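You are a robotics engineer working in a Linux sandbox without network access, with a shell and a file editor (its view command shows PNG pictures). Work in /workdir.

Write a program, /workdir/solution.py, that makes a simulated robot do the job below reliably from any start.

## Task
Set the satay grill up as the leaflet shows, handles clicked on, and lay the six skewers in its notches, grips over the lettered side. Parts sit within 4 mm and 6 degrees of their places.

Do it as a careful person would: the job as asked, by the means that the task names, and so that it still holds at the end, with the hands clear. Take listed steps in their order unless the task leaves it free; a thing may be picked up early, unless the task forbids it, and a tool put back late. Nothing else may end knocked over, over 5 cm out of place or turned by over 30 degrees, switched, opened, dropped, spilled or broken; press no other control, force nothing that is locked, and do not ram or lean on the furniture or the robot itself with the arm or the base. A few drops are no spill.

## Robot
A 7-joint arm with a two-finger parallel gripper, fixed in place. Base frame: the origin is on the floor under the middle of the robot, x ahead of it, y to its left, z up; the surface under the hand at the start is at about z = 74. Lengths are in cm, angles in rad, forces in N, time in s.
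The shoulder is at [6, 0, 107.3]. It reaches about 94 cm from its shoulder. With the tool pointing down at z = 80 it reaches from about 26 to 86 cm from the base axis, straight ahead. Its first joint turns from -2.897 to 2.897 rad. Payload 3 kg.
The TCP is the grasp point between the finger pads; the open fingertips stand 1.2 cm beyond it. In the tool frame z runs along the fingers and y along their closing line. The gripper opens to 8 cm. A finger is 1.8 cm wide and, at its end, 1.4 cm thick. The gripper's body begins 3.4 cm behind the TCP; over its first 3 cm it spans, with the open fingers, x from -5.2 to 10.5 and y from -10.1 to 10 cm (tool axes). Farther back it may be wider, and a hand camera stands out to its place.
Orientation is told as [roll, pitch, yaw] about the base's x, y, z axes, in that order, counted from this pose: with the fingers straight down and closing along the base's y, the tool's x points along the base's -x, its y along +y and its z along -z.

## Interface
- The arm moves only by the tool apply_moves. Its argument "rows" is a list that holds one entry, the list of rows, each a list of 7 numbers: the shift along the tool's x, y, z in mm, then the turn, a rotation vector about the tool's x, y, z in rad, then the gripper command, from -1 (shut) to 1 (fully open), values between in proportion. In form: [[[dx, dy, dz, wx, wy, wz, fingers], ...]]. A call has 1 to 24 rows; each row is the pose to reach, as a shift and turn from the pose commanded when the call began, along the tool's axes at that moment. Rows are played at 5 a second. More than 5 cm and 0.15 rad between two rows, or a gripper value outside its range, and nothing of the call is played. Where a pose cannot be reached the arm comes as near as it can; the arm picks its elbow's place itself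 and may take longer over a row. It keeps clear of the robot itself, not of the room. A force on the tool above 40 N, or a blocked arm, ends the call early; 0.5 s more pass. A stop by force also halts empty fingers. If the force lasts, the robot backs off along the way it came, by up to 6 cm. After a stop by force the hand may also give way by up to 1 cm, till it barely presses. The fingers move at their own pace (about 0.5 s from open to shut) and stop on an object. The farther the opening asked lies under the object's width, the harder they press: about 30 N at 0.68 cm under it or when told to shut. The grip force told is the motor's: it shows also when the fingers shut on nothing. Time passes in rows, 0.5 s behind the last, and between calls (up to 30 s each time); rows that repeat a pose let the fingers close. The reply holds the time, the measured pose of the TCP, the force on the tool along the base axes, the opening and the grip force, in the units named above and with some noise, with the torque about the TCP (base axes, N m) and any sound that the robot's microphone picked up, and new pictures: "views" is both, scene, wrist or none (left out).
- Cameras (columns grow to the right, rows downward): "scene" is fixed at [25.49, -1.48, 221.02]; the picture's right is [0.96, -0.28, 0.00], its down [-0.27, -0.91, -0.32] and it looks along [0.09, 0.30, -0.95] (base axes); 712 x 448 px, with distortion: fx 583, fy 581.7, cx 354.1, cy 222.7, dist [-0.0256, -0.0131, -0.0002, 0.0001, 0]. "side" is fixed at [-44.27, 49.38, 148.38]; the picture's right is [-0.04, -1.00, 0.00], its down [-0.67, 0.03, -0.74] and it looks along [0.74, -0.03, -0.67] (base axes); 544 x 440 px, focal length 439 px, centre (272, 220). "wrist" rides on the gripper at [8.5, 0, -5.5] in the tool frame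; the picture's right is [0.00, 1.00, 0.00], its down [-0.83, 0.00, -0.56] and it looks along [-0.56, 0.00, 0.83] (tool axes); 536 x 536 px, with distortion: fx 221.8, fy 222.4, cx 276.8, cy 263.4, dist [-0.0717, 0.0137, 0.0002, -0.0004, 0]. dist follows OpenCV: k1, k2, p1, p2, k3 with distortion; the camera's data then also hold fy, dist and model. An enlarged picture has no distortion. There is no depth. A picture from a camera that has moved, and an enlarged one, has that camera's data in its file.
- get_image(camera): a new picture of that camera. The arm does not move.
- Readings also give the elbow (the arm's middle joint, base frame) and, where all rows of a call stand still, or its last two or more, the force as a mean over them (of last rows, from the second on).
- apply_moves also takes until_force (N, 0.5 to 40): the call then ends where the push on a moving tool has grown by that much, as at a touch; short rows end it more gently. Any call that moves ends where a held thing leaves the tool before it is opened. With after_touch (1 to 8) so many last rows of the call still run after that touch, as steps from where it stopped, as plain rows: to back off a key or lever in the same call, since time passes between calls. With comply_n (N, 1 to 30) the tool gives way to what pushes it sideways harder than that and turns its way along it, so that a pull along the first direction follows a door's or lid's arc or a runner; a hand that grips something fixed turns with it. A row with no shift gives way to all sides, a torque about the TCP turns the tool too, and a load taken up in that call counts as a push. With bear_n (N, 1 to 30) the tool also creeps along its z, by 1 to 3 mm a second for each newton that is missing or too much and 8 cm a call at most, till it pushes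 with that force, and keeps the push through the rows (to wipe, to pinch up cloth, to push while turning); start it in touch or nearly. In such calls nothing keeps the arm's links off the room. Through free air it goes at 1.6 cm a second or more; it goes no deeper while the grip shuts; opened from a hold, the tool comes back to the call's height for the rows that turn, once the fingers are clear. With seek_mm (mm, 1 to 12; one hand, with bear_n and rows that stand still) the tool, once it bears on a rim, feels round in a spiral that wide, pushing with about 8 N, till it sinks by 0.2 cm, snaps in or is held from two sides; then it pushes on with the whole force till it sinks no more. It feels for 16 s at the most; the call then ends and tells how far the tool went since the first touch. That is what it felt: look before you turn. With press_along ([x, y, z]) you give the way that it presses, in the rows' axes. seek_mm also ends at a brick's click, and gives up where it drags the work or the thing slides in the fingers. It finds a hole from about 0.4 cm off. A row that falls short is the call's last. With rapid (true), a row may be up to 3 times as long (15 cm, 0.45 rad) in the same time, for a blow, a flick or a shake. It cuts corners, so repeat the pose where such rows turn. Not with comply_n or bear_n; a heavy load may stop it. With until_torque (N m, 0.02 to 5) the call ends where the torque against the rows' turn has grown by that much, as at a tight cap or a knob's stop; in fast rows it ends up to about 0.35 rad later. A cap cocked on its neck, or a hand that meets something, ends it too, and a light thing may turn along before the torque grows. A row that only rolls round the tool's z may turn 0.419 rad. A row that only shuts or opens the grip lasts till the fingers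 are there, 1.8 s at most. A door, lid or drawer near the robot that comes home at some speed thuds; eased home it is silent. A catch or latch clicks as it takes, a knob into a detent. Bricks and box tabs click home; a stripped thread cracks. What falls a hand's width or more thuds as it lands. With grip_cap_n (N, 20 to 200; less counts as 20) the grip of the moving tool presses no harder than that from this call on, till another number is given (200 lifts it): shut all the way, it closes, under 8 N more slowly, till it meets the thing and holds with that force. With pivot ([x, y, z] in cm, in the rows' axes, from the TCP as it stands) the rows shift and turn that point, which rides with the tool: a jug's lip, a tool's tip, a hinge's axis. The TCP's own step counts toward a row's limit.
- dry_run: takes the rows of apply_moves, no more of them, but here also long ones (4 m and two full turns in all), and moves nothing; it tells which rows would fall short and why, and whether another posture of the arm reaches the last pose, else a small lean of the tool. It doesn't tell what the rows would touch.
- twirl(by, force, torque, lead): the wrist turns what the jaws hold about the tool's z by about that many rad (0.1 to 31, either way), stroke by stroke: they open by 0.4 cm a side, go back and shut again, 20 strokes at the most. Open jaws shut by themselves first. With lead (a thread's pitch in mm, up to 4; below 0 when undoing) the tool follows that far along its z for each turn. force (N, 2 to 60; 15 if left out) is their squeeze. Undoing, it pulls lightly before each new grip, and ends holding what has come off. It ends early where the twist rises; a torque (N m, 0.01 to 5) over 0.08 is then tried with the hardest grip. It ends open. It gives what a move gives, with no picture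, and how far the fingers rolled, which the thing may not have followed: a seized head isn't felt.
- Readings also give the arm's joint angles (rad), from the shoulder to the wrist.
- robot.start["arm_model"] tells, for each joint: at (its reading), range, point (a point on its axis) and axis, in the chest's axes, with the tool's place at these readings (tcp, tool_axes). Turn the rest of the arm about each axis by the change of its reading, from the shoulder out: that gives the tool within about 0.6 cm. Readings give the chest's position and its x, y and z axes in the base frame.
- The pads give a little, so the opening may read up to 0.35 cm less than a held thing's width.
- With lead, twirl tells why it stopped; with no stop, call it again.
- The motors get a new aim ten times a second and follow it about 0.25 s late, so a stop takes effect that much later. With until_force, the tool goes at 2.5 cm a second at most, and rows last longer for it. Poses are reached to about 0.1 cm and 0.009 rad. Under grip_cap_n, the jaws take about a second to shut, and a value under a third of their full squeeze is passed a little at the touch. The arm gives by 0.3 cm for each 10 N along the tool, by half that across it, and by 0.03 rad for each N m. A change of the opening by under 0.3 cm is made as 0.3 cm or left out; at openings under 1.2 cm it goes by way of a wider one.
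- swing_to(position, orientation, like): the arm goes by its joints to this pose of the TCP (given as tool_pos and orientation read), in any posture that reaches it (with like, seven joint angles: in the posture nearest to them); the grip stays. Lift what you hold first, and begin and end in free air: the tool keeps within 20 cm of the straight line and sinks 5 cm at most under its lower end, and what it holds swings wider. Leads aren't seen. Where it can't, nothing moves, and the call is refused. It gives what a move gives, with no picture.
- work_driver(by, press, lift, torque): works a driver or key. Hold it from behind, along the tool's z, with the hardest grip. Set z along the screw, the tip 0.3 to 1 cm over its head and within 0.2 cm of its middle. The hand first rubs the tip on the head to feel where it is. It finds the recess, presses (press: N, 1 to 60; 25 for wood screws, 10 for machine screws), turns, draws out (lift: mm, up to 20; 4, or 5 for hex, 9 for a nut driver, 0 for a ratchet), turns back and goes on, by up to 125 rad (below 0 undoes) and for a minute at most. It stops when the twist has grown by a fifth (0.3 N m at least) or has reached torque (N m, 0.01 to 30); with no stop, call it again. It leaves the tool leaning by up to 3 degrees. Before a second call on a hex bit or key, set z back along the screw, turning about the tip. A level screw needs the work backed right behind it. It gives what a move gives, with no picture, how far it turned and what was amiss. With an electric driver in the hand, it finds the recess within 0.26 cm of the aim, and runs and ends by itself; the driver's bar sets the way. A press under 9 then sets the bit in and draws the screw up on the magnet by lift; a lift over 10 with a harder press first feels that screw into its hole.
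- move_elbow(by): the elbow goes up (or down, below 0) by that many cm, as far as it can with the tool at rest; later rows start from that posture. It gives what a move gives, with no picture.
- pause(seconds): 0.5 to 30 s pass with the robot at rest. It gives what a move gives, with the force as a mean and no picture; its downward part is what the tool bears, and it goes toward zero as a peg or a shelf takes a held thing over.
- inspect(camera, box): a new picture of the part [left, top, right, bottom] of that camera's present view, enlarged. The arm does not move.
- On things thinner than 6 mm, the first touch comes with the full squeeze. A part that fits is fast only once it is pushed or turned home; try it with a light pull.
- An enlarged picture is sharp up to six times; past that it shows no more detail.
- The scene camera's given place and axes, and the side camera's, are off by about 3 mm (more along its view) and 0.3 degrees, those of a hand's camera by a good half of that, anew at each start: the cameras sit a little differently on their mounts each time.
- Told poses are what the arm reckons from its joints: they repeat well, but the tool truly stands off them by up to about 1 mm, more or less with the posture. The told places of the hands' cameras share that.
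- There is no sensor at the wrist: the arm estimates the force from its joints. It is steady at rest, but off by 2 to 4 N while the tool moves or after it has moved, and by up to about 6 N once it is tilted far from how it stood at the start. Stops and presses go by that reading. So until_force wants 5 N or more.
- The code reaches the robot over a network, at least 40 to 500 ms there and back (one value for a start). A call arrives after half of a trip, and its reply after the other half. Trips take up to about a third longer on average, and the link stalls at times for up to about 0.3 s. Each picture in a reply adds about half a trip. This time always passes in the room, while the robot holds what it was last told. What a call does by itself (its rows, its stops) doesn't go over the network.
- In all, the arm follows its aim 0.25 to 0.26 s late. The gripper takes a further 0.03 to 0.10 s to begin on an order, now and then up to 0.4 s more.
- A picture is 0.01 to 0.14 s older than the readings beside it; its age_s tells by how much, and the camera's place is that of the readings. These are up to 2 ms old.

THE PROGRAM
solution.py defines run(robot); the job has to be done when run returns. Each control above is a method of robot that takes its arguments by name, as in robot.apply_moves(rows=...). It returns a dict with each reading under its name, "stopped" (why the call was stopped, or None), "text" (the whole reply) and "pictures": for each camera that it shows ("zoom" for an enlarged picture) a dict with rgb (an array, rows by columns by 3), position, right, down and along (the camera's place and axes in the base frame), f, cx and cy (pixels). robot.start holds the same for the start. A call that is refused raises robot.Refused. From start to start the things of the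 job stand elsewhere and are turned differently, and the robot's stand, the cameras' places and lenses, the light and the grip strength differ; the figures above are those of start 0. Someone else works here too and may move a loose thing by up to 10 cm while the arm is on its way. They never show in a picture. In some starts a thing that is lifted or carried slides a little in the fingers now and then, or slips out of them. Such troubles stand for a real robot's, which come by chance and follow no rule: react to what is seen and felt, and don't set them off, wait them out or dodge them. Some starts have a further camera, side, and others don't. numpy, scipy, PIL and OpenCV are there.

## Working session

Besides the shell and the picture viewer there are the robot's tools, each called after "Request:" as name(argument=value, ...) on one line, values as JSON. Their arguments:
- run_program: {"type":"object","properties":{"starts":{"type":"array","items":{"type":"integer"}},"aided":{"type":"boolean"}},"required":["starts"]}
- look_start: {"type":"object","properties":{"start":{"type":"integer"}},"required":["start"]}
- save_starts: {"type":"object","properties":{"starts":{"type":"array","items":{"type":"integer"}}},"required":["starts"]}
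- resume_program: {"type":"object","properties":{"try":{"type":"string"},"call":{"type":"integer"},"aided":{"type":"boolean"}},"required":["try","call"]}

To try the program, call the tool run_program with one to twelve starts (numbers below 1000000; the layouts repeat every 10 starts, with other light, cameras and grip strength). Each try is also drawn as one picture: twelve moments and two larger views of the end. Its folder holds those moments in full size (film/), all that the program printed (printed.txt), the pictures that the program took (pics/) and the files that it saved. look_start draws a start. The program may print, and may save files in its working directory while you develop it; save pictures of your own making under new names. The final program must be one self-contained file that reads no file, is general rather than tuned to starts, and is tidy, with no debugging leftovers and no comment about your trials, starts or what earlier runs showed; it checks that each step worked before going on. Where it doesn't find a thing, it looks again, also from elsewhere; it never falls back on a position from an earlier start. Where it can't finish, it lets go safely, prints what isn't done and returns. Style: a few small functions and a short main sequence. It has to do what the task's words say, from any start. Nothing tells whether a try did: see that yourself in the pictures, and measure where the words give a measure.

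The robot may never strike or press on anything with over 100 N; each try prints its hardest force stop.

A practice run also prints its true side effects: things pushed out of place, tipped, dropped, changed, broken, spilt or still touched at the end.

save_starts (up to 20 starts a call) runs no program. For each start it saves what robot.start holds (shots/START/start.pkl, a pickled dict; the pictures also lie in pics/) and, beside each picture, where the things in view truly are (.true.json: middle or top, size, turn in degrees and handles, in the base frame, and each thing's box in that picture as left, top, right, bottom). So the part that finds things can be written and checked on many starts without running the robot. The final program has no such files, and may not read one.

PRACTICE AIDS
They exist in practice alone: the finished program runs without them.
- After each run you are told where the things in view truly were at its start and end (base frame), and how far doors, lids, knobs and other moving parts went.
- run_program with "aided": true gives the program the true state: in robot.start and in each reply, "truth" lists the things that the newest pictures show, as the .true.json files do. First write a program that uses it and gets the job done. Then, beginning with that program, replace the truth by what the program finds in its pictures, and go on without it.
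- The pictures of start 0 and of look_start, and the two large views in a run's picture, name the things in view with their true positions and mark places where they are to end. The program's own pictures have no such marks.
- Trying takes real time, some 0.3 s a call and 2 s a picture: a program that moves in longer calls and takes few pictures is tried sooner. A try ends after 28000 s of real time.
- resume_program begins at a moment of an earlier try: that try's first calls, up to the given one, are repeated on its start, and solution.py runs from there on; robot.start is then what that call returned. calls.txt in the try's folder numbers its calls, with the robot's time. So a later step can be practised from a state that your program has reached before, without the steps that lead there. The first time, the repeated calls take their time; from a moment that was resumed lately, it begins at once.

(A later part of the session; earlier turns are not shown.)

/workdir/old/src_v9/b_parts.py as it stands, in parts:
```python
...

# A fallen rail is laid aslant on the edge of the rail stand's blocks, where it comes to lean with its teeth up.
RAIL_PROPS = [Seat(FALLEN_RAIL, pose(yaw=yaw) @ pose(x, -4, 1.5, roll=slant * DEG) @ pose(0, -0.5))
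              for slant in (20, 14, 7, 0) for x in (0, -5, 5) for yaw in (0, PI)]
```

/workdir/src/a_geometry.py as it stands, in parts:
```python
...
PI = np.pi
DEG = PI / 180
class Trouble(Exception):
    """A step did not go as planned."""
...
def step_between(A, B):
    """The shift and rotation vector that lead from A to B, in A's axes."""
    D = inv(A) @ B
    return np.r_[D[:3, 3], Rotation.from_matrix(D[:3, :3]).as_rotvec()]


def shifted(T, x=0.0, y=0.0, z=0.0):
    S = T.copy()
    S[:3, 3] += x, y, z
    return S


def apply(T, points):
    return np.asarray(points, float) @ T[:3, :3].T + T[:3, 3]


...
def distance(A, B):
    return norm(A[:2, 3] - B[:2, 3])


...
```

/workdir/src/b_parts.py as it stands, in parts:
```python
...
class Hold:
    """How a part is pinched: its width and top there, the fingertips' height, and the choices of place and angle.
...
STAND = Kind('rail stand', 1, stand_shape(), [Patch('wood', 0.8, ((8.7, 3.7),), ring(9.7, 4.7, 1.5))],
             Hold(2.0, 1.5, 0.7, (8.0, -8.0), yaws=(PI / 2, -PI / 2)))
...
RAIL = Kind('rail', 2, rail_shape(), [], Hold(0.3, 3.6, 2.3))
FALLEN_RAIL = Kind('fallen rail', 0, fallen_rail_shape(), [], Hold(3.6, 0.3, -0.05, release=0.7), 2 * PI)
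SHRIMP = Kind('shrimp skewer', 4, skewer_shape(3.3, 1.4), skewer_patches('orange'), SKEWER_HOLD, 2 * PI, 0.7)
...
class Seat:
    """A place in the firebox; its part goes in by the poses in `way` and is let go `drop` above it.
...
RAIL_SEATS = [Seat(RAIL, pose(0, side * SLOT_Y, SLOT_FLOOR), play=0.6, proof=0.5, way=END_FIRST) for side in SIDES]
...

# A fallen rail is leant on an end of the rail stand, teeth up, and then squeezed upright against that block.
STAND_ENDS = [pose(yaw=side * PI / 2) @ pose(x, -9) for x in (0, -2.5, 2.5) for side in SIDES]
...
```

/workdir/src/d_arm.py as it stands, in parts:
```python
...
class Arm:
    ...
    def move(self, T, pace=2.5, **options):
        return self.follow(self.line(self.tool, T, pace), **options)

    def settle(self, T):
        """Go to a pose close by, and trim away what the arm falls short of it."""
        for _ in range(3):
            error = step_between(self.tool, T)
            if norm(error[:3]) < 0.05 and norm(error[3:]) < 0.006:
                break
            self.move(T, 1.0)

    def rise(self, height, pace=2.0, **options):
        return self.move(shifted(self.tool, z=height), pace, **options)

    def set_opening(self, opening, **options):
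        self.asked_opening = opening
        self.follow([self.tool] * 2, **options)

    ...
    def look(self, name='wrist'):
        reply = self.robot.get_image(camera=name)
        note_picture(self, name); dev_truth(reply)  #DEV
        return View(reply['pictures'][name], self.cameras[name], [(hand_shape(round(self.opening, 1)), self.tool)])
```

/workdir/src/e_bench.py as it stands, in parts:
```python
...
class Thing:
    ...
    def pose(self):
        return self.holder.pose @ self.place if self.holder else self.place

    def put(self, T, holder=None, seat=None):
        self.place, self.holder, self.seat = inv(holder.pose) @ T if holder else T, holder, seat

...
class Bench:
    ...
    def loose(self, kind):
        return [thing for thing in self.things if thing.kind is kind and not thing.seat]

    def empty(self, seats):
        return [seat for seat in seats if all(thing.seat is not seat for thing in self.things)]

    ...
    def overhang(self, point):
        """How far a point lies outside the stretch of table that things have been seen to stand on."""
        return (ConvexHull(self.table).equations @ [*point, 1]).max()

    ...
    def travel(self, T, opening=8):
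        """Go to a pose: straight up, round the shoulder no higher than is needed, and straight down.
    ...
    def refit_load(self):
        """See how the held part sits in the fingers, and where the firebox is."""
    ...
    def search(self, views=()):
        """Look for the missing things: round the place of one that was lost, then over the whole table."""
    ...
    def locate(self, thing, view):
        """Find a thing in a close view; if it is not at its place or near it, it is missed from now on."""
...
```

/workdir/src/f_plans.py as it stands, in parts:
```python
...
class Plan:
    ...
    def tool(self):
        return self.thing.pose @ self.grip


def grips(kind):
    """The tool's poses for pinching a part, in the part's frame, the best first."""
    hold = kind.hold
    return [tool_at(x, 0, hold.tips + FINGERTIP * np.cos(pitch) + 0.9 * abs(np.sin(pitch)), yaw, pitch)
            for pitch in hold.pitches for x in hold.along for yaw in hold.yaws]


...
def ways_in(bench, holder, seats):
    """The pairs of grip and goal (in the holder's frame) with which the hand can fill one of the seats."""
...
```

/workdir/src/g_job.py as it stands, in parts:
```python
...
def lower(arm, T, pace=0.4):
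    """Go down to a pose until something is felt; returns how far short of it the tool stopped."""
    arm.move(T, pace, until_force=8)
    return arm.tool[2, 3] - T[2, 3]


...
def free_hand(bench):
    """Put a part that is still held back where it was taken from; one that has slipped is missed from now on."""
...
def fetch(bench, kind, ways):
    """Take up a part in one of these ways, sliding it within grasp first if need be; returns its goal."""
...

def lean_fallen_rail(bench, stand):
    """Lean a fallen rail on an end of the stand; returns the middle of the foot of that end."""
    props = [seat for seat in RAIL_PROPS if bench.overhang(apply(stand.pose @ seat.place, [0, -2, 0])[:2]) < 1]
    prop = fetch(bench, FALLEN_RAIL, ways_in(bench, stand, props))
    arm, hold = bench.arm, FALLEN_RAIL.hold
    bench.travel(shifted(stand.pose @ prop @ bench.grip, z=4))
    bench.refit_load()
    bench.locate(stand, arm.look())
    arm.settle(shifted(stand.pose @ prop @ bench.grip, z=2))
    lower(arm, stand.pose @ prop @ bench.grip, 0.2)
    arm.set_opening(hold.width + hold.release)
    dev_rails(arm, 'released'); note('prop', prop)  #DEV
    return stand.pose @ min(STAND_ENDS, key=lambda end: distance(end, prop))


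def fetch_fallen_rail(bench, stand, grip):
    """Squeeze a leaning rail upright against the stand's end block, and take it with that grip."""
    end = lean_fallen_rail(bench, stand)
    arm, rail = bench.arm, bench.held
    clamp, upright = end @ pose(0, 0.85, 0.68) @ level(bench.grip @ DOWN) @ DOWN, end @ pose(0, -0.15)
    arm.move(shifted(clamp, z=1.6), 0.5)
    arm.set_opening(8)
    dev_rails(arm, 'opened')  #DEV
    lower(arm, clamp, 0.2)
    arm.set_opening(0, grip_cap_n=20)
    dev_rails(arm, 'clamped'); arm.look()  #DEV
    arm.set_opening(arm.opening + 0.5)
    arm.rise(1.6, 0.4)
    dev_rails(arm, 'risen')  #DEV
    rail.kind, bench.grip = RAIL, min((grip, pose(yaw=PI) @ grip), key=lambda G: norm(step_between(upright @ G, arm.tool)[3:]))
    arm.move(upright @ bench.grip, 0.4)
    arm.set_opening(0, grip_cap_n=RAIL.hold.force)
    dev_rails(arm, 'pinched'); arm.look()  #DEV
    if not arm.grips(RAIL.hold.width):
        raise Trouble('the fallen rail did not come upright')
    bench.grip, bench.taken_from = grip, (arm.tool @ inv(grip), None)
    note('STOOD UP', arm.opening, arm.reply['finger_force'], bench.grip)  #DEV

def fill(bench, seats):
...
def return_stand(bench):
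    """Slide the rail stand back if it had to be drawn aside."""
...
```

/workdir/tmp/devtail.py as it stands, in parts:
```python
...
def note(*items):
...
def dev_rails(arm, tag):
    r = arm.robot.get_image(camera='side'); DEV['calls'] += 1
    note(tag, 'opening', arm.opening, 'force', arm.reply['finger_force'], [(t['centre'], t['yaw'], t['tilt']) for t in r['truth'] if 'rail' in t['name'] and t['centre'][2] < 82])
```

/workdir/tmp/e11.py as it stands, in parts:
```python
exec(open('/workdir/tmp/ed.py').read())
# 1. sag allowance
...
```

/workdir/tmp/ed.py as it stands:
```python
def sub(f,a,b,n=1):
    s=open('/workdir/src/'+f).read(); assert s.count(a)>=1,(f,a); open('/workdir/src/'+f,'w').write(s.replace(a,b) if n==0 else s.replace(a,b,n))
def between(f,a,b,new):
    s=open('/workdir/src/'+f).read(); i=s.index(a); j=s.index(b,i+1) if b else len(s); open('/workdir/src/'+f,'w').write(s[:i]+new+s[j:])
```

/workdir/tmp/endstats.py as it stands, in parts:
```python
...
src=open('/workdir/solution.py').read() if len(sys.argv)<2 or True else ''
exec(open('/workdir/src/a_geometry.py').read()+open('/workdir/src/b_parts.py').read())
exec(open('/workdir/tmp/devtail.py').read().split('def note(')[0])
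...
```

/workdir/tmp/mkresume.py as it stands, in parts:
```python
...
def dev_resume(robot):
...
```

```bash
cd /workdir; cat tmp/devtail.py 2>/dev/null || ls tmp src; cat tmp/build.sh tmp/final.sh tmp/t70.py; sed -n 255,300p old/src_v9/g_job.py
```

```text
np.set_printoptions(precision=2, suppress=True, linewidth=200)
DEV = {'truth': {}, 'calls': 0, 'time': 0}
def six(T):
    r = Rotation.from_matrix(T[:3, :3]).as_euler('xyz', degrees=True)
    return np.r_[T[:3, 3], r[::-1]].round(2) + 0.0
def true_pose(t):
    n = t['name']; x, y, z = t['centre']; a = t['yaw'] * DEG
    if 'firebox' in n: return FIREBOX, pose(x, y, z - 5.1, a)
    if 'grate' in n: return GRATE, pose(x, y, z - 2.25, a + PI / 2)
    if 'log' in n: return LOG, pose(x, y, z - 1.7, a + PI / 2)
    if 'handle' in n: return HANDLE, pose(x, y, z - 1.2, a + PI / 2)
    if 'rail' in n: return RAIL, pose(x, y, z - 1.8, a)
    if 'skewer' in n: return (SHRIMP if 'shrimp' in n else VEGETABLE), pose(x, y, z, a + PI / 2) @ pose(2.4)
    return None, None
def note(*items):
    out = []
    for i, item in enumerate(items):
        if isinstance(item, Fit):
            out.append(f'{six(item.pose)} s={item.support:.2f} n={item.points}')
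            if i + 1 < len(items) and isinstance(items[i + 1], Kind):
                kind = items[i + 1]
                near = [(T, t) for t in DEV['truth'] for k, T in [true_pose(t)] if k is kind]
                if near:
                    T, t = min(near, key=lambda p: distance(p[0], item.pose))
                    e = six(inv(T) @ level(item.pose))[:4]
                    e[3] = (e[3] + kind.period / DEG / 2) % (kind.period / DEG) - kind.period / DEG / 2
                    out.append(f"err={e.round(1) + 0.0}" + (f" tilt={t['tilt']}" if t.get('tilt') else ''))
        elif isinstance(item, Kind): out.append(item.name)
        elif isinstance(item, np.ndarray) and item.shape == (4, 4): out.append(str(six(item)))
        elif isinstance(item, (float, np.floating)): out.append(f'{item:.3f}')
        else: out.append(str(item))
    line = f"[{DEV['calls']} {DEV['time']:.0f}s] " + ' '.join(' '.join(out).split()).replace('[ ', '[').replace(' ]', ']')
    if DEV.get('offline'): print(line)
    else:
        with open('log.txt', 'a') as f: f.write(line + '\n')
def note_reply(reply, goal):
    DEV['calls'] += 1; DEV['time'] = reply['time']
    extra = [line for line in reply['text'].split('\n') if line.split(':')[0] not in reply and not line.startswith('stops so far')]
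    tool = tool_at(*reply['tool_pos'], *reply['orientation'][::-1]); err = step_between(goal, tool)
    if reply['stopped'] or reply.get('heard') or extra or norm(err[:3]) > 0.4 or norm(err[3:]) > 0.04:
        note('  reply', reply['stopped'] or '', reply.get('heard', ''), ' | '.join(extra)[:170], 'at', tool, 'off', err, 'F', reply['force'], 'q', np.array(reply['joint angles']))
def note_picture(arm, name):
    DEV['calls'] += 1
    import json
    with open('looks.txt', 'a') as f:
        f.write(json.dumps([DEV['calls'], name, arm.opening, arm.tool.tolist(), arm.reply['elbow'], arm.cameras[name].mount.tolist(), dev_state()]) + '\n')
def dev_start(robot, bench):
    import json
    DEV['truth'] = robot.start.get('truth', []); json.dump(DEV['truth'], open('truth.json', 'w'))
    DEV['bench'] = bench
def dev_truth(reply):
    new = reply.get('truth') or []
    if new:
        DEV['truth'] = new
        import json
        with open('truths.txt', 'a') as f: f.write(json.dumps([DEV['calls'], new]) + '\n')
def dev_score(tr):
    B=[true_pose(t)[1] for t in tr if 'firebox' in t['name']][0]
    if DEV.get('bench') and abs(wrap(heading(B) - heading(DEV['bench'].box.pose))) > 2: B = B @ pose(yaw=PI)
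    out = []; worst = 0
    for seat in SEATS:
        P = seat.place.copy()
        if seat.kind is LOG: P[0, 3] = np.sign(P[0, 3]) * (9.3 if abs(P[0, 3]) > 6 else 3.9)
        c = [(T, t) for t in tr for k, T in [true_pose(t)] if k is seat.kind]
        if not c: out.append(seat.kind.name[:4] + '?'); continue
        T, t = min(c, key=lambda p: distance(p[0], B @ P))
        e = (inv(B) @ T)[:3, 3] - P[:3, 3]; a = ((heading(T) - heading(B @ P)) / DEG + seat.kind.period / DEG / 2) % (seat.kind.period / DEG) - seat.kind.period / DEG / 2
        worst = max(worst, norm(e))
        if norm(e) > 0.25 or abs(a) > 3 or t['tilt'] > 3: out.append(f"{seat.kind.name[:4]}{P[0, 3]:.0f} {e.round(1) + 0.0} a{a:.0f} t{t['tilt']}")
    return f'worst {worst:.2f} ' + '; '.join(out[:5])
def dev_end(robot, bench):
    if not robot.start.get('truth'): return note('END')
    tr = []
    for cam in bench.arm.cameras:
        tr += [t for t in robot.get_image(camera=cam).get('truth', []) if t['centre'] not in [u['centre'] for u in tr]]
    note('END', dev_score(tr))
def dev_state():
    b = DEV.get('bench')
    if not b: return None
    ix = lambda t: b.things.index(t) if t in b.things else None
    return dict(things=[(t.kind.name, t.place.tolist(), ix(t.holder)) for t in b.things], held=ix(b.held), grip=b.grip.tolist() if b.held else None, centre=b.centre.tolist())
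def dev_drops(plan):
    """plan: {kind name: list of row numbers after the pick at which the fingers open}"""
    follow = Arm.follow; count = {'rows': 0, 'held': None}
    def dropping(arm, path, **options):
        b = DEV.get('bench'); held = b and b.held
        if held is not count['held']: count.update(rows=0, held=held)
        rows = plan.get(held.kind.name.split()[-1]) if held else None
        if rows and not options and arm.reply['finger_force'] > 2.5:
            k = rows[0] - count['rows']; count['rows'] += len(path)
            if k < len(path):
                rows.pop(0); k = max(k, 0); tool = arm.tool; path = path[:k + 3][:24]
                grip = lambda i: (arm.asked_opening if i < k else min(arm.opening + 1.0, 8)) / 4 - 1
                arm.reply = arm.robot.apply_moves(rows=[[[*(step_between(tool, T) * [10, 10, 10, 1, 1, 1]).tolist(), grip(i)] for i, T in enumerate(path)]])
                DEV['calls'] += 1; note('FORCED DROP', held.kind, path[k])
                follow(arm, [arm.tool] * 2); return False
        return follow(arm, path, **options)
    Arm.follow = dropping
def dev_dice(robot):
    return np.random.default_rng(int(robot.start['pictures']['wrist']['rgb'].sum()))
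def dev_adopt(robot):
    """Build the state afresh in the middle of a job: the box by sight, the rest from the truth."""
    class R: start = dict(robot.start, pictures={'wrist': 0, 'scene': 0}, arm_model={'point': [0, [6.0, 0, 0]]}, **{'chest position': [0, 0, 107.3]})
    b = Bench(R); b.arm.robot = robot; b.arm.reply = robot.pause(seconds=0.5); dev_start(robot, b)
    b.arm.asked_opening = 8; b.arm.rise(25); b.arm.look('scene'); tr = DEV['truth']
    b.box.put([true_pose(t)[1] for t in tr if 'firebox' in t['name']][0]); b.things, b.centre = [b.box], b.box.pose[:3, 3].copy()
    b.feel_rim = lambda: 84.05; views = b.measure_box()
    for t in tr:
        kind, T = true_pose(t)
        seat = [s for s in SEATS if s.kind is kind and distance(b.box.pose @ s.place, T) < 1]
        if seat:
            b.things.append(Thing(kind, seat[0].place, b.box, seat[0]))
            b.missing = [m for m in b.missing if m is not next((m for m in b.missing if m.kind is kind), None)]
    b.search(views)
    b.things = [t for t in b.things if t.kind is not RAIL or t.seat]
    note('ADOPTED', [t.kind.name for t in b.things], [t.kind.name for t in b.missing])
    return b
def dev_rails(arm, tag):
    r = arm.robot.get_image(camera='side'); DEV['calls'] += 1
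    note(tag, 'opening', arm.opening, 'force', arm.reply['finger_force'], [(t['centre'], t['yaw'], t['tilt']) for t in r['truth'] if 'rail' in t['name'] and t['centre'][2] < 82])
cd /workdir && cat src/[a-y]_*.py tmp/devtail.py > solution.py && python -c "import ast;ast.parse(open('solution.py').read())"
cd /workdir && cat src/[a-y]_*.py | grep -v '#DEV$' > solution.py && python -c "import ast;ast.parse(open('solution.py').read())" && ! grep -n -E "DEV|note\b|note_|dev_|six\(|open\(" solution.py
exec(open('/workdir/tmp/t66.py').read().split("rng=np")[0])
L=Looks('064_start158'); b,first=state(L,60)
part=b.loose(HANDLE)[0]; part.put(pose(61.47,72.53,74.04,12*DEG))
ways=ways_in(b,b.box,b.empty(HANDLE_SEATS)[:1])
print('ovh',b.overhang(part.pose[:2,3]))
for ledges in ((),((-3.5,2.4),(3.5,2.4))):
    HANDLE.hold=replace(HANDLE.hold,ledges=ledges)
    g=b.ground(part)
    fr=[G for G in presses(HANDLE) if b.is_free(part.pose@G,0,g)]
    print(len(fr),[ (six(G@DOWN), norm(b.arm.wrist(part.pose@G)-b.arm.shoulder).round(1)) for G in fr[:4]])
    try: p=plan_fetch(b,HANDLE,ways); print(six(p.grip@DOWN),p.shift)
    except Trouble as e: print(e)
    bench.straighten()
    for _ in range(6):
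        plan = plan_fetch(bench, kind, ways)
        note('PLAN', plan.thing.kind, plan.thing.pose, 'grip', plan.grip @ DOWN, plan.opening, plan.shift)  #DEV
        if approach(bench, plan):
            if plan.shift is None:
                pick(bench, plan)
                return plan.goal
            slide(bench, plan)
            if plan.thing.kind is RAIL:  # seen edge on from the hand, its place along its length has to be found afresh
                bench.forget(plan.thing)
                bench.search()
    raise Trouble(f'no {kind.name} could be brought within grasp')


def fetch_fallen_rail(bench, stand, grip, goal):
    """Lean a fallen rail on the stand and close the fingers on it as they rise; returns its goal."""
    props = [seat for seat in RAIL_PROPS if bench.overhang(apply(stand.pose @ seat.place, [0, -3, 0])[:2]) < 0]
    prop = fetch(bench, FALLEN_RAIL, ways_in(bench, stand, props))
    arm, rail = bench.arm, bench.held
    bench.travel(shifted(stand.pose @ prop @ bench.grip, z=4))
    bench.refit_load()
    bench.locate(stand, arm.look())
    arm.settle(shifted(stand.pose @ prop @ bench.grip, z=2))
    lower(arm, stand.pose @ prop @ bench.grip, 0.2)
    arm.set_opening(FALLEN_RAIL.hold.width + FALLEN_RAIL.hold.release)
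    lower(arm, shifted(level(stand.pose @ prop), z=-0.75) @ bench.grip)
    arm.set_opening(0)
    note('shut', arm.opening, arm.reply['finger_force'], arm.reply['force'], arm.tool[2, 3] - stand.pose[2, 3] - 1.2)  #DEV
    arm.rise(3, 0.125)
    if not arm.grips(RAIL.hold.width):
        raise Trouble('the fallen rail did not come upright')
    lower(arm, shifted(arm.tool, z=-3), 0.2)
    rail.kind, bench.grip = RAIL, shifted(grip, z=arm.tool[2, 3] - stand.pose[2, 3] - grip[2, 3])
    bench.taken_from = arm.tool @ inv(bench.grip), None
    note('STOOD UP', arm.opening, arm.reply['finger_force'], bench.grip)  #DEV
    return goal


def fill(bench, seats):
    while empty := bench.empty(seats):
        seat, ways = empty[0], ways_in(bench, bench.box, empty[:1])
        if not bench.loose(seat.kind) and bench.loose(FALLEN_RAIL) and bench.loose(STAND):
            goal = fetch_fallen_rail(bench, *bench.loose(STAND), *ways[0])
        else:
            goal = fetch(bench, seat.kind, ways)
```

```bash
cd /workdir; cat > tmp/e80.py <<'EOF'
exec(open('/workdir/tmp/ed.py').read())
s=open('/workdir/src/b_parts.py').read()
i=s.index('# A fallen rail is leant on an end')
s=s[:i]+'''# A fallen rail is laid aslant on the edge of the rail stand's blocks, where it comes to lean with its teeth up.
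STAND_SIDES = [pose(yaw=yaw) @ pose(x, -4) for x in (0, -5, 5) for yaw in (0, PI)]
RAIL_PROPS = [Seat(FALLEN_RAIL, side @ pose(z=1.5, roll=slant * DEG) @ pose(0, -0.5))
              for slant in (20, 14, 7, 0) for side in STAND_SIDES]
'''
open('/workdir/src/b_parts.py','w').write(s)
s=open('/workdir/src/g_job.py').read()
i=s.index('def lean_fallen_rail'); j=s.index('def fill(')
s=s[:i]+'''def lean_fallen_rail(bench, stand):
    """Lean a fallen rail on a side of the stand; returns the place on the table below the edge that it leans on."""
    props = [seat for seat in RAIL_PROPS if bench.overhang(apply(stand.pose @ seat.place, [0, -3, 0])[:2]) < 0]
    prop = fetch(bench, FALLEN_RAIL, ways_in(bench, stand, props))
    arm, hold = bench.arm, FALLEN_RAIL.hold
    bench.travel(shifted(stand.pose @ prop @ bench.grip, z=4))
    bench.refit_load()
    bench.locate(stand, arm.look())
    arm.settle(shifted(stand.pose @ prop @ bench.grip, z=2))
    lower(arm, stand.pose @ prop @ bench.grip, 0.2)
    arm.set_opening(hold.width + hold.release)
    dev_rails(arm, 'released'); note('prop', prop)  #DEV
    return stand.pose @ min(STAND_SIDES, key=lambda side: distance(side, prop))


def fetch_fallen_rail(bench, stand, grip):
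    """Push the foot of a leaning rail in with one finger until it stands against the blocks, and take it with that grip."""
    side, arm = lean_fallen_rail(bench, stand), bench.arm
    hand = min((grip, pose(yaw=PI) @ grip), key=lambda G: norm(step_between(side @ G, arm.tool)[3:]))
    lower(arm, side @ pose(0, -0.5, -1.65) @ hand, 0.2)
    dev_rails(arm, 'lowered')  #DEV
    arm.move(side @ pose(0, 0.9, -1.65) @ hand, 0.15)
    dev_rails(arm, 'pushed')  #DEV
    for opening in (3.7, 3.1, 2.5, 2.0):
        arm.set_opening(opening)
    dev_rails(arm, 'narrowed')  #DEV
    arm.move(side @ hand, 0.4)
    dev_rails(arm, 'risen')  #DEV
    arm.set_opening(0)
    dev_rails(arm, 'pinched')  #DEV
    if not arm.grips(RAIL.hold.width):
        raise Trouble('the fallen rail did not come upright')
    bench.held.kind, bench.grip, bench.taken_from = RAIL, grip, (arm.tool @ inv(grip), None)
    note('STOOD UP', arm.opening, arm.reply['finger_force'], bench.grip)  #DEV


'''+s[j:]
open('/workdir/src/g_job.py','w').write(s)
EOF
python tmp/e80.py
cat > tmp/x15.py <<'EOF'
def run(robot):
    bench = dev_resume(robot); arm = bench.arm; arm.asked_opening = 8
    try: free_hand(bench); bench.search(); fill(bench, RAIL_SEATS)
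    except Trouble as t: note('STOPPED', t)
EOF
python tmp/mkresume.py 068_start319 30 tmp/x15.py
```

```text
(no output)
```

Request:
resume_program(try="068_start319", call=387, aided=true)

```text
start 319: the program ran to its end; ended at 773 s after 33 calls; force stops 0; side effects: none; picture: runs/071_start319/film.png
truly, at the start (base frame, cm): grill firebox middle [39.6, 45.7, 79.1], turned 137.0 degrees; fire grate middle [15.9, 58.4, 76.2], turned 41.0 degrees; charcoal log middle [-11.6, 60.9, 75.7], turned 38.0 degrees; charcoal log middle [-1.9, 75.0, 75.7], turned 41.0 degrees; charcoal log middle [35.2, 78.9, 75.7], turned 78.0 degrees; charcoal log middle [17.1, 80.9, 75.7], turned -49.0 degrees; notched rail middle [23.8, 24.9, 76.3], turned -44.0 degrees; notched rail middle [26.9, 28.0, 76.3], turned -44.0 degrees; shrimp skewer middle [46.9, 5.8, 75.5], turned 45.0 degrees; vegetable skewer middle [61.2, 20.3, 75.6], turned 45.0 degrees; shrimp skewer middle [50.5, 9.4, 75.5], turned 45.0 degrees; shrimp skewer middle [54.0, 13.0, 75.5], turned 45.0 degrees; vegetable skewer middle [75.8, 29.5, 74.9], turned 101.0 degrees; shrimp skewer middle [57.6, 16.7, 75.5], turned 45.0 degrees; grill handle middle [6.2, 63.3, 75.2], turned 143.0 degrees; grill handle middle [21.5, 41.7, 75.2], turned -137.0 degrees
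truly, at the end (base frame, cm): grill firebox middle [39.6, 45.7, 79.1], turned 137.0 degrees; fire grate middle [39.7, 45.7, 80.4], turned 137.0 degrees; charcoal log middle [46.4, 39.2, 80.5], turned -43.0 degrees; charcoal log middle [32.9, 52.2, 80.5], turned 137.0 degrees; charcoal log middle [36.6, 48.4, 80.5], turned 136.0 degrees; charcoal log middle [42.3, 43.1, 80.5], turned 137.0 degrees; notched rail middle [43.9, 50.4, 84.0], turned -43.0 degrees; notched rail middle [28.4, 29.5, 74.1], turned -44.0 degrees; shrimp skewer middle [46.9, 5.8, 75.5], turned 45.0 degrees; vegetable skewer middle [61.2, 20.3, 75.6], turned 45.0 degrees; shrimp skewer middle [50.5, 9.4, 75.5], turned 45.0 degrees; shrimp skewer middle [54.0, 13.0, 75.5], turned 45.0 degrees; vegetable skewer middle [75.8, 29.5, 74.9], turned 101.0 degrees; shrimp skewer middle [57.6, 16.7, 75.5], turned 45.0 degrees; grill handle middle [51.4, 34.5, 81.7], turned -44.0 degrees; grill handle middle [27.7, 56.9, 81.7], turned -43.0 degrees
```

```bash
cd /workdir; d=$(ls -d runs/*_start319 | tail -1); echo $d; cut -c1-230 $d/log.txt | grep -v -E "refit box|review|sits" | head -50
```

```text
runs/071_start319
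[0 0s] PLAN fallen rail [14.7 46.17 74.06 136.88 -0.11 0.] grip [0. 0. 1.15 0. 0. 0.] 5.200 None
[3 742s] trial [14.74 46.14 74.06 136.92 -0.12 0.] s=0.89 n=241
[3 742s] locate [14.74 46.14 74.06 136.92 -0.12 0.] s=0.89 n=241 fallen rail
[5 744s] trial [14.75 46.14 74.06 136.91 -0.11 0.] s=0.89 n=228
[5 744s] locate [14.75 46.14 74.06 136.91 -0.11 0.] s=0.89 n=228 fallen rail
[8 748s] pinch fallen rail 0.022 3.550 32.900
[12 752s] trial [28.45 29.72 79.55 136.78 -0.18 0.01] s=0.94 n=156
[12 752s] load [28.45 29.72 79.55 136.78 -0.18 0.01] s=0.94 n=156 fallen rail moved [0.03 -0.03 -0.01 0.19 -0.01 0.01]
[13 752s] trial [25.55 26.47 74.07 136.56 -0.13 0.05] s=0.91 n=81
[13 752s] locate [25.55 26.47 74.07 136.56 -0.13 0.05] s=0.91 n=81 rail stand
[17 759s] reply stopped in row 11: the force on the tool changed by as much as was asked; the commanded pose now lies on the row's line, as far along as the tool got at [28.61 29.73 76.94 -43.92 0.23 180.] off [-0.05 0. -0.19 0. -
[19 760s] released opening 4.250 force 0.000 [([29.2, 30.3, 75.0], -45.0, 61)]
[19 760s] prop [0. -4.5 1.5 0. 0. 0.]
[21 762s] lowered opening 4.250 force 0.100 [([29.2, 30.3, 75.0], -45.0, 61)]
[23 765s] pushed opening 4.250 force 0.500 [([28.8, 29.9, 75.0], -44.0, 61)]
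[28 769s] narrowed opening 1.950 force 0.000 [([28.4, 29.5, 74.1], -44.0, 90)]
[30 771s] risen opening 1.950 force 0.100 [([28.4, 29.5, 74.1], -44.0, 90)]
[32 772s] pinched opening 0.000 force 26.000 [([28.4, 29.5, 74.1], -44.0, 90)]
[32 772s] STOPPED the fallen rail did not come upright
```

```bash
cd /workdir; cat > tmp/e81.py <<'EOF'
exec(open('/workdir/tmp/ed.py').read())
s=open('/workdir/src/g_job.py').read()
i=s.index('def fetch_fallen_rail'); j=s.index('def fill(')
s=s[:i]+'''def fetch_fallen_rail(bench, stand, grip):
    """Pin the stand with one finger, push the foot of the leaning rail in with the other, and take the rail with that grip."""
    side, arm = lean_fallen_rail(bench, stand), bench.arm
    hand = min((grip, pose(yaw=PI) @ grip), key=lambda G: norm(step_between(side @ G, arm.tool)[3:]))
    pinning = side @ pose(0, 0.5, 0.35, roll=2 * DEG) @ pose(z=-RAIL.hold.tips) @ hand
    arm.move(shifted(pinning, z=2), 0.5)
    arm.set_opening(8)
    dev_rails(arm, 'opened')  #DEV
    short = lower(arm, shifted(pinning, z=-0.6), 0.1)
    note('pinned', short - 0.6, arm.reply['force'])  #DEV
    dev_rails(arm, 'lowered')  #DEV
    for opening in (7, 6, 5, 4.2):
        arm.set_opening(opening)
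        dev_rails(arm, 'narrowed')  #DEV
    arm.rise(0.4, 0.2)
    dev_rails(arm, 'risen')  #DEV
    arm.move(side @ pose(0, 0.65 - arm.opening / 2) @ hand, 0.4)
    dev_rails(arm, 'centred')  #DEV
    arm.set_opening(0)
    dev_rails(arm, 'pinched')  #DEV
    if not arm.grips(RAIL.hold.width):
        raise Trouble('the fallen rail did not come upright')
    bench.held.kind, bench.grip, bench.taken_from = RAIL, grip, (arm.tool @ inv(grip), None)
    note('STOOD UP', arm.opening, arm.reply['finger_force'], bench.grip)  #DEV


'''+s[j:]
open('/workdir/src/g_job.py','w').write(s)
EOF
python tmp/e81.py
python tmp/mkresume.py 068_start319 30 tmp/x15.py; cat > tmp/last.sh <<'EOF'
cd /workdir; d=$(ls -d runs/*_start$1 | tail -1); echo $d; cut -c1-${3:-200} $d/log.txt | grep -v -E "refit box|review|sits|trial|locate|force on the tool changed" | head -${2:-50}
EOF
```

```text
(no output)
```

Request:
resume_program(try="068_start319", call=387, aided=true)

```text
start 319: the program ran to its end; ended at 778 s after 38 calls; force stops 0; side effects: none; picture: runs/072_start319/film.png
truly, at the start (base frame, cm): grill firebox middle [39.6, 45.7, 79.1], turned 137.0 degrees; fire grate middle [15.9, 58.4, 76.2], turned 41.0 degrees; charcoal log middle [-11.6, 60.9, 75.7], turned 38.0 degrees; charcoal log middle [-1.9, 75.0, 75.7], turned 41.0 degrees; charcoal log middle [35.2, 78.9, 75.7], turned 78.0 degrees; charcoal log middle [17.1, 80.9, 75.7], turned -49.0 degrees; notched rail middle [23.8, 24.9, 76.3], turned -44.0 degrees; notched rail middle [26.9, 28.0, 76.3], turned -44.0 degrees; shrimp skewer middle [46.9, 5.8, 75.5], turned 45.0 degrees; vegetable skewer middle [61.2, 20.3, 75.6], turned 45.0 degrees; shrimp skewer middle [50.5, 9.4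, 75.5], turned 45.0 degrees; shrimp skewer middle [54.0, 13.0, 75.5], turned 45.0 degrees; vegetable skewer middle [75.8, 29.5, 74.9], turned 101.0 degrees; shrimp skewer middle [57.6, 16.7, 75.5], turned 45.0 degrees; grill handle middle [6.2, 63.3, 75.2], turned 143.0 degrees; grill handle middle [21.5, 41.7, 75.2], turned -137.0 degrees
truly, at the end (base frame, cm): grill firebox middle [39.6, 45.7, 79.1], turned 137.0 degrees; fire grate middle [39.7, 45.7, 80.4], turned 137.0 degrees; charcoal log middle [46.4, 39.2, 80.5], turned -43.0 degrees; charcoal log middle [32.9, 52.2, 80.5], turned 137.0 degrees; charcoal log middle [36.6, 48.4, 80.5], turned 136.0 degrees; charcoal log middle [42.3, 43.1, 80.5], turned 137.0 degrees; notched rail middle [43.9, 50.4, 84.0], turned -43.0 degrees; notched rail middle [28.7, 29.7, 75.1], turned -44.0 degrees; shrimp skewer middle [46.9, 5.8, 75.5], turned 45.0 degrees; vegetable skewer middle [61.2, 20.3, 75.6], turned 45.0 degrees; shrimp skewer middle [50.5, 9.4, 75.5], turned 45.0 degrees; shrimp skewer middle [54.0, 13.0, 75.5], turned 45.0 degrees; vegetable skewer middle [75.8, 29.5, 74.9], turned 101.0 degrees; shrimp skewer middle [57.6, 16.7, 75.5], turned 45.0 degrees; grill handle middle [51.4, 34.5, 81.7], turned -44.0 degrees; grill handle middle [27.7, 56.9, 81.7], turned -43.0 degrees
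```

```bash
sh /workdir/tmp/last.sh 319
```

```text
runs/072_start319
[0 0s] PLAN fallen rail [14.7 46.17 74.06 136.88 -0.11 0.] grip [0. 0. 1.15 0. 0. 0.] 5.200 None
[8 748s] pinch fallen rail 0.027 3.550 33.300
[12 752s] load [28.46 29.81 79.56 136.89 0.09 -0.27] s=0.94 n=155 fallen rail moved [0.04 -0.03 -0.01 0.3 -0.03 0.01]
[18 759s] released opening 4.250 force 0.100 [([29.2, 30.2, 75.0], -45.0, 61)]
[18 759s] prop [0. -4.5 1.5 0. 0. 0.]
[21 761s] opened opening 7.960 force 0.000 [([29.2, 30.2, 75.0], -45.0, 61)]
[22 767s] pinned -0.042 [-1.8, -1.6, 0.2]
[23 767s] lowered opening 7.960 force 0.000 [([29.2, 30.2, 75.0], -45.0, 61)]
[25 768s] narrowed opening 7.060 force 0.100 [([29.3, 30.4, 75.1], -45.0, 59)]
[27 769s] narrowed opening 6.040 force 0.100 [([29.1, 30.2, 75.1], -44.0, 58)]
[29 771s] narrowed opening 4.990 force 0.600 [([28.8, 29.9, 75.1], -44.0, 57)]
[31 772s] narrowed opening 4.170 force 0.500 [([28.6, 29.6, 75.1], -44.0, 56)]
[33 774s] risen opening 4.170 force 0.000 [([28.6, 29.6, 75.1], -44.0, 56)]
[35 776s] centred opening 4.170 force 0.100 [([28.7, 29.7, 75.1], -44.0, 59)]
[37 777s] pinched opening 0.000 force 22.900 [([28.7, 29.7, 75.1], -44.0, 59)]
[37 777s] STOPPED the fallen rail did not come upright
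```

```bash
cd /workdir; python - <<'EOF'
exec(open('/workdir/tmp/ed.py').read())
sub('g_job.py',"""    note('pinned', short - 0.6, arm.reply['force'])  #DEV
""","""    arm.rise(-0.25)
    note('pinned', short - 0.6, arm.reply['force'], arm.tool[2, 3] - pinning[2, 3])  #DEV
""")
sub('g_job.py',"""        dev_rails(arm, 'narrowed')  #DEV
""","""        dev_rails(arm, 'narrowed'); note(arm.reply['force'], arm.tool[2, 3] - pinning[2, 3]); arm.look()  #DEV
""")
EOF
python tmp/mkresume.py 068_start319 30 tmp/x15.py
```

```text
(no output)
```

Request:
resume_program(try="068_start319", call=387, aided=true)

```text
start 319: the program ran to its end; ended at 780 s after 44 calls; force stops 1, the hardest at 40 N; side effects: none; picture: runs/073_start319/film.png
truly, at the start (base frame, cm): grill firebox middle [39.6, 45.7, 79.1], turned 137.0 degrees; fire grate middle [15.9, 58.4, 76.2], turned 41.0 degrees; charcoal log middle [-11.6, 60.9, 75.7], turned 38.0 degrees; charcoal log middle [-1.9, 75.0, 75.7], turned 41.0 degrees; charcoal log middle [35.2, 78.9, 75.7], turned 78.0 degrees; charcoal log middle [17.1, 80.9, 75.7], turned -49.0 degrees; notched rail middle [23.8, 24.9, 76.3], turned -44.0 degrees; notched rail middle [26.9, 28.0, 76.3], turned -44.0 degrees; shrimp skewer middle [46.9, 5.8, 75.5], turned 45.0 degrees; vegetable skewer middle [61.2, 20.3, 75.6], turned 45.0 degrees; shrimp skewer middle [50.5, 9.4, 75.5], turned 45.0 degrees; shrimp skewer middle [54.0, 13.0, 75.5], turned 45.0 degrees; vegetable skewer middle [75.8, 29.5, 74.9], turned 101.0 degrees; shrimp skewer middle [57.6, 16.7, 75.5], turned 45.0 degrees; grill handle middle [6.2, 63.3, 75.2], turned 143.0 degrees; grill handle middle [21.5, 41.7, 75.2], turned -137.0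 degrees
truly, at the end (base frame, cm): grill firebox middle [39.6, 45.7, 79.1], turned 137.0 degrees; fire grate middle [39.7, 45.7, 80.4], turned 137.0 degrees; charcoal log middle [46.4, 39.2, 80.5], turned -43.0 degrees; charcoal log middle [32.9, 52.2, 80.5], turned 137.0 degrees; charcoal log middle [36.6, 48.4, 80.5], turned 136.0 degrees; charcoal log middle [42.3, 43.1, 80.5], turned 137.0 degrees; notched rail middle [43.9, 50.4, 84.0], turned -43.0 degrees; notched rail middle [28.7, 29.8, 74.1], turned -43.0 degrees; shrimp skewer middle [46.9, 5.8, 75.5], turned 45.0 degrees; vegetable skewer middle [61.2, 20.3, 75.6], turned 45.0 degrees; shrimp skewer middle [50.5, 9.4, 75.5], turned 45.0 degrees; shrimp skewer middle [54.0, 13.0, 75.5], turned 45.0 degrees; vegetable skewer middle [75.8, 29.5, 74.9], turned 101.0 degrees; shrimp skewer middle [57.6, 16.7, 75.5], turned 45.0 degrees; grill handle middle [51.4, 34.5, 81.7], turned -44.0 degrees; grill handle middle [27.7, 56.9, 81.7], turned -43.0 degrees
```

```bash
sh /workdir/tmp/last.sh 319; ls /workdir/runs/073_start319/pics | tail -30
```

```text
runs/073_start319
[0 0s] PLAN fallen rail [14.7 46.17 74.06 136.88 -0.11 0.] grip [0. 0. 1.15 0. 0. 0.] 5.200 None
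[8 748s] pinch fallen rail 0.009 3.550 33.200
[12 753s] load [28.43 29.76 79.51 136.51 -0.19 0.02] s=0.95 n=154 fallen rail moved [0.05 -0.02 -0.01 0.04 -0.02 0.02]
[19 760s] released opening 4.250 force 0.000 [([29.3, 30.3, 74.1], -45.0, 90)]
[19 760s] prop [0. -4.5 1.5 0. 0. 0.]
[22 763s] opened opening 8.000 force 0.100 [([29.3, 30.3, 74.1], -45.0, 90)]
[24 769s] pinned -0.041 [-1.8, -1.3, 8.3] -0.081
[25 769s] lowered opening 8.000 force 0.100 [([29.3, 30.3, 74.1], -45.0, 90)]
[27 770s] narrowed opening 7.020 force 1.300 [([29.1, 30.2, 74.1], -44.0, 90)]
[27 770s] [-0.9, -0.6, 7.0] -0.061
[30 772s] narrowed opening 6.010 force 0.000 [([28.8, 29.8, 74.1], -44.0, 90)]
[30 772s] [-0.6, -0.8, 9.1] -0.051
[32 773s] reply stopped in row 1: the force on the tool passed its limit at 40 N (the readings are from after the stop); the commanded pose is now the measured one at [28.03 29.1 75.64 -43.52 0.11 177
[33 773s] narrowed opening 5.580 force 0.100 [([28.8, 29.8, 74.1], -43.0, 90)]
[33 773s] [-3.5, -2.3, 7.2] 0.019
[36 775s] narrowed opening 4.170 force 0.000 [([28.7, 29.8, 74.1], -43.0, 90)]
[36 775s] [-1.9, -1.5, -0.1] 0.019
[39 776s] risen opening 4.170 force 0.000 [([28.7, 29.8, 74.1], -43.0, 90)]
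[41 779s] centred opening 4.170 force 0.100 [([28.7, 29.8, 74.1], -43.0, 90)]
[43 780s] pinched opening 0.000 force 23.000 [([28.7, 29.8, 74.1], -43.0, 90)]
[43 780s] STOPPED the fallen rail did not come upright
449_wrist.json
449_wrist.png
455_side.json
455_side.png
458_side.json
458_side.png
461_side.json
461_side.png
463_side.json
463_side.png
464_wrist.json
464_wrist.png
466_side.json
466_side.png
467_wrist.json
467_wrist.png
469_side.json
469_side.png
470_wrist.json
470_wrist.png
472_side.json
472_side.png
473_wrist.json
473_wrist.png
475_side.json
475_side.png
477_side.json
477_side.png
479_side.json
479_side.png
```

```bash
cd /workdir; cat > tmp/e82.py <<'EOF'
s=open('/workdir/src/b_parts.py').read()
i=s.index('# A fallen rail is laid aslant')
s=s[:i]+'''# A fallen rail is tipped over the edge of the rail stand's blocks, with one fingertip on the table and one on the stand's plate.
STAND_SIDES = [pose(yaw=yaw) @ pose(x, -4) for x in (0, -5, 5) for yaw in (0, PI)]
STRADDLE = pose(0, -0.35, 0.43, roll=5 * DEG)
'''
open('/workdir/src/b_parts.py','w').write(s)
s=open('/workdir/src/g_job.py').read()
i=s.index('def lean_fallen_rail'); j=s.index('def fill(')
s=s[:i]+'''def lean_fallen_rail(bench, stand):
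    """Lay a fallen rail on the stand's blocks and push it over their edge, where it leans caged between the fingers.

    Returns the place on the table below that edge.
    """
    sides = [side for side in STAND_SIDES if bench.overhang(apply(stand.pose @ side, [0, -3, 0])[:2]) < 0]
    side = fetch(bench, FALLEN_RAIL, ways_in(bench, stand, [Seat(FALLEN_RAIL, side @ STRADDLE) for side in sides])) @ inv(STRADDLE)
    arm, hold = bench.arm, FALLEN_RAIL.hold

    def at(y, z):
        return stand.pose @ side @ pose(0, y, z) @ STRADDLE @ bench.grip

    bench.travel(at(1, 5))
    bench.refit_load()
    bench.locate(stand, arm.look())
    arm.settle(at(1, 3))
    short = lower(arm, at(1, 1.2), 0.2)
    arm.set_opening(hold.width + hold.release)
    dev_rails(arm, 'released'); note('side', side, short)  #DEV
    short = lower(arm, at(1, -0.3), 0.1)
    dev_rails(arm, 'lowered'); note(short - 0.3)  #DEV
    arm.rise(0.1)
    arm.move(at(0, short - 0.2), 0.1)
    dev_rails(arm, 'pushed'); arm.look()  #DEV
    return stand.pose @ side


def fetch_fallen_rail(bench, stand, grip):
    """Pin the stand with one finger, push the foot of the leaning rail in with the other, and take the rail with that grip."""
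    side, arm = lean_fallen_rail(bench, stand), bench.arm
    hand = min((grip, pose(yaw=PI) @ grip), key=lambda G: norm(step_between(side @ G, arm.tool)[3:]))
    lower(arm, shifted(arm.tool, z=-0.5), 0.1)
    arm.rise(-0.2)
    dev_rails(arm, 'pinned'); note(arm.reply['force'])  #DEV
    for opening in (3.4, 2.9, 2.4, 1.7):
        arm.set_opening(opening)
        dev_rails(arm, 'narrowed'); note(arm.reply['force'])  #DEV
    arm.rise(0.4, 0.2)
    dev_rails(arm, 'risen')  #DEV
    arm.move(side @ pose(0, -0.3 - arm.opening / 2) @ hand, 0.4)
    dev_rails(arm, 'centred'); arm.look()  #DEV
    arm.set_opening(0)
    dev_rails(arm, 'pinched')  #DEV
    if not arm.grips(RAIL.hold.width):
        raise Trouble('the fallen rail did not come upright')
    bench.held.kind, bench.grip, bench.taken_from = RAIL, grip, (arm.tool @ inv(grip), None)
    note('STOOD UP', arm.opening, arm.reply['finger_force'], bench.grip)  #DEV


'''+s[j:]
open('/workdir/src/g_job.py','w').write(s)
exec(open('/workdir/tmp/ed.py').read())
sub('b_parts.py','Hold(3.6, 0.3, -0.05, release=0.7)','Hold(3.6, 0.3, -0.05, release=0.35)')
EOF
python tmp/e82.py
python tmp/mkresume.py 068_start319 30 tmp/x15.py; sed -i 's/truly/truly/' tmp/last.sh
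```

```text
(no output)
```

Request:
resume_program(try="068_start319", call=387, aided=true)

```text
start 319: the program ran to its end; ended at 809 s after 70 calls; force stops 1, the hardest at 40 N; side effects: none; picture: runs/074_start319/film.png
truly, at the start (base frame, cm): grill firebox middle [39.6, 45.7, 79.1], turned 137.0 degrees; fire grate middle [15.9, 58.4, 76.2], turned 41.0 degrees; charcoal log middle [-11.6, 60.9, 75.7], turned 38.0 degrees; charcoal log middle [-1.9, 75.0, 75.7], turned 41.0 degrees; charcoal log middle [35.2, 78.9, 75.7], turned 78.0 degrees; charcoal log middle [17.1, 80.9, 75.7], turned -49.0 degrees; notched rail middle [23.8, 24.9, 76.3], turned -44.0 degrees; notched rail middle [26.9, 28.0, 76.3], turned -44.0 degrees; shrimp skewer middle [46.9, 5.8, 75.5], turned 45.0 degrees; vegetable skewer middle [61.2, 20.3, 75.6], turned 45.0 degrees; shrimp skewer middle [50.5, 9.4, 75.5], turned 45.0 degrees; shrimp skewer middle [54.0, 13.0, 75.5], turned 45.0 degrees; vegetable skewer middle [75.8, 29.5, 74.9], turned 101.0 degrees; shrimp skewer middle [57.6, 16.7, 75.5], turned 45.0 degrees; grill handle middle [6.2, 63.3, 75.2], turned 143.0 degrees; grill handle middle [21.5, 41.7, 75.2], turned -137.0 degrees
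truly, at the end (base frame, cm): grill firebox middle [39.6, 45.7, 79.1], turned 137.0 degrees; fire grate middle [39.7, 45.7, 80.4], turned 137.0 degrees; charcoal log middle [46.4, 39.2, 80.5], turned -43.0 degrees; charcoal log middle [32.9, 52.2, 80.5], turned 137.0 degrees; charcoal log middle [36.6, 48.4, 80.5], turned 136.0 degrees; charcoal log middle [42.3, 43.1, 80.5], turned 137.0 degrees; notched rail middle [43.9, 50.4, 84.0], turned -43.0 degrees; notched rail middle [35.3, 41.1, 84.0], turned -43.0 degrees; shrimp skewer middle [46.9, 5.8, 75.5], turned 45.0 degrees; vegetable skewer middle [61.2, 20.3, 75.6], turned 45.0 degrees; shrimp skewer middle [50.5, 9.4, 75.5], turned 45.0 degrees; shrimp skewer middle [54.0, 13.0, 75.5], turned 45.0 degrees; vegetable skewer middle [75.8, 29.5, 74.9], turned 101.0 degrees; shrimp skewer middle [57.6, 16.7, 75.5], turned 45.0 degrees; grill handle middle [51.4, 34.5, 81.7], turned -44.0 degrees; grill handle middle [27.7, 56.9, 81.7], turned -43.0 degrees
```

```bash
sh /workdir/tmp/last.sh 319
```

```text
runs/074_start319
[0 0s] PLAN fallen rail [14.7 46.17 74.06 136.88 -0.11 0.] grip [0. 0. 1.15 0. 0. 0.] 5.200 None
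[11 750s] pinch fallen rail 0.033 3.550 33.300
[15 755s] load [27.7 28.83 79.44 136.94 -0.37 5.11] s=0.96 n=157 fallen rail moved [0.02 0. 0. 0.23 0.05 0.01]
[22 762s] released opening 3.940 force 0.000 [([28.0, 29.0, 75.8], -43.0, 90)]
[22 762s] side [0. -4. 0. 0. 0. 0.] 0.121
[24 767s] lowered opening 3.980 force 0.900 [([28.0, 29.0, 75.8], -43.0, 90)]
[24 767s] -0.169
[27 770s] pushed opening 3.980 force 0.500 [([28.9, 29.9, 75.2], -44.0, 53)]
[31 773s] pinned opening 3.980 force 0.100 [([28.9, 29.9, 75.2], -44.0, 53)]
[31 773s] [-1.8, -2.7, 5.9]
[33 774s] narrowed opening 3.390 force 0.900 [([28.8, 29.8, 75.4], -44.0, 45)]
[33 774s] [-1.3, -1.8, 6.0]
[34 775s] reply stopped in row 1: the force on the tool passed its limit at 40 N (the readings are from after the stop); the commanded pose is now the measured one at [28.65 29.68 75.58 -43.69 0.29 17
[35 775s] narrowed opening 3.240 force 1.100 [([28.7, 29.6, 75.2], -44.0, 54)]
[35 775s] [-1.8, -3.1, 1.1]
[37 777s] narrowed opening 2.460 force 0.500 [([28.6, 29.6, 75.4], -44.0, 43)]
[37 777s] [-0.7, -2.1, -0.5]
[39 778s] narrowed opening 1.680 force 0.900 [([28.6, 29.6, 75.6], -44.0, 31)]
[39 778s] [-0.5, -2.0, 0.9]
[41 780s] risen opening 1.640 force 0.200 [([28.6, 29.6, 75.7], -44.0, 26)]
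[43 781s] centred opening 1.640 force 0.100 [([28.9, 29.9, 75.8], -44.0, 10)]
[46 783s] pinched opening 0.270 force 32.800 [([29.1, 30.1, 75.8], -44.0, 0)]
[46 783s] STOOD UP 0.270 32.800 [0. 0. 3.5 180. 0. 180.]
[50 787s] load [35.36 41.22 86.41 136.55 -0.11 -0.11] s=0.84 n=242 err=[-0.1 0.1 0.1 -0.4] rail moved [-0.02 0. 0. -0.04 0. 0.01]
[52 789s] load [35.37 41.03 84.84 136.6 0.19 0.41] s=0.90 n=238 err=[-0.1 0.1 0. -0.4] tilt=1 rail moved [-0.01 0. 0. 0.05 0.01 0.01]
[62 797s] load [35.26 41.21 82.37 136.75 -0.09 -0.26] s=0.91 n=242 err=[-0.1 0. 0.1 -0.2] rail moved [-0.02 -0.01 0. 0.15 0.01 0.01]
[62 797s] lowered 0.069
```

```bash
cd /workdir; cat > tmp/x16.py <<'EOF'
def tilt(arm):
    r = arm.robot.get_image(camera='side'); DEV['calls'] += 1
    return [(90 - t['tilt'], round(t['centre'][2] - 74, 1)) for t in r['truth'] if 'rail' in t['name'] and t['centre'][2] < 82]
def trial(bench, v):
    arm = bench.arm; grip = ways_in(bench, bench.box, bench.empty(RAIL_SEATS)[:1])[0][0]
    stand, = bench.loose(STAND)
    side = lean_fallen_rail(bench, stand); out = [tilt(arm)]
    hand = min((grip, pose(yaw=PI) @ grip), key=lambda G: norm(step_between(side @ G, arm.tool)[3:]))
    def rec(): out.append((arm.opening, arm.reply['finger_force'], 'STOP' if '40' in str(arm.reply['stopped']) else '', tilt(arm)))
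    if v in 'AD':
        lower(arm, shifted(arm.tool, z=-0.5), 0.1); arm.rise(-0.2)
    if v == 'A': arm.set_opening(1.7, grip_cap_n=20); rec()
    if v == 'D':
        for o in (3.4, 2.9, 2.4, 1.7): arm.set_opening(o, grip_cap_n=20); rec()
    if v == 'B':
        arm.asked_opening = 1.7; arm.rise(0.6, 0.12, grip_cap_n=20); rec()
    if v == 'C':
        for o in (3.4, 2.9, 2.4, 1.7): arm.asked_opening = o; arm.rise(0.15, 0.2, grip_cap_n=20); rec()
    if v == 'E':
        arm.set_opening(1.7, grip_cap_n=20); rec()
    if v == 'F':
        arm.move(shifted(arm.tool, *side[:2, 1] * 1.0, 0.35), 0.1); rec()
        arm.asked_opening = 1.7; arm.rise(0.3, 0.12, grip_cap_n=20); rec()
    if v in 'AD': arm.rise(0.4, 0.2)
    arm.move(side @ pose(0, -0.6) @ hand, 0.4); rec()
    arm.set_opening(0, grip_cap_n=200); rec()
    note('TRIAL', v, out)
    if not arm.grips(0.3): raise Trouble('failed')
    rail = bench.held; rail.kind, bench.grip = RAIL, hand
    T = DEV['spot'] @ pose(0, -1.6, 0.15, roll=-22 * DEG)
    if norm(step_between(T @ hand, arm.tool)[3:]) > 2: bench.grip = pose(yaw=PI) @ hand
    bench.travel(shifted(T @ bench.grip, z=3)); lower(arm, T @ bench.grip); arm.set_opening(6); arm.rise(5)
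    rail.kind = FALLEN_RAIL; rail.put(DEV['spot']); bench.held = None
    return_stand(bench)
def run(robot):
    bench = dev_resume(robot); arm = bench.arm; arm.asked_opening = 8
    global dev_rails; dev_rails = lambda *a: None
    try:
        free_hand(bench); bench.search(); DEV['spot'] = bench.loose(FALLEN_RAIL)[0].pose
        for v in VARIANTS: trial(bench, v)
    except Trouble as t: note('STOPPED', t)
VARIANTS = 'ABCDEF'
EOF
python tmp/mkresume.py 068_start319 30 tmp/x16.py
```

```text
(no output)
```

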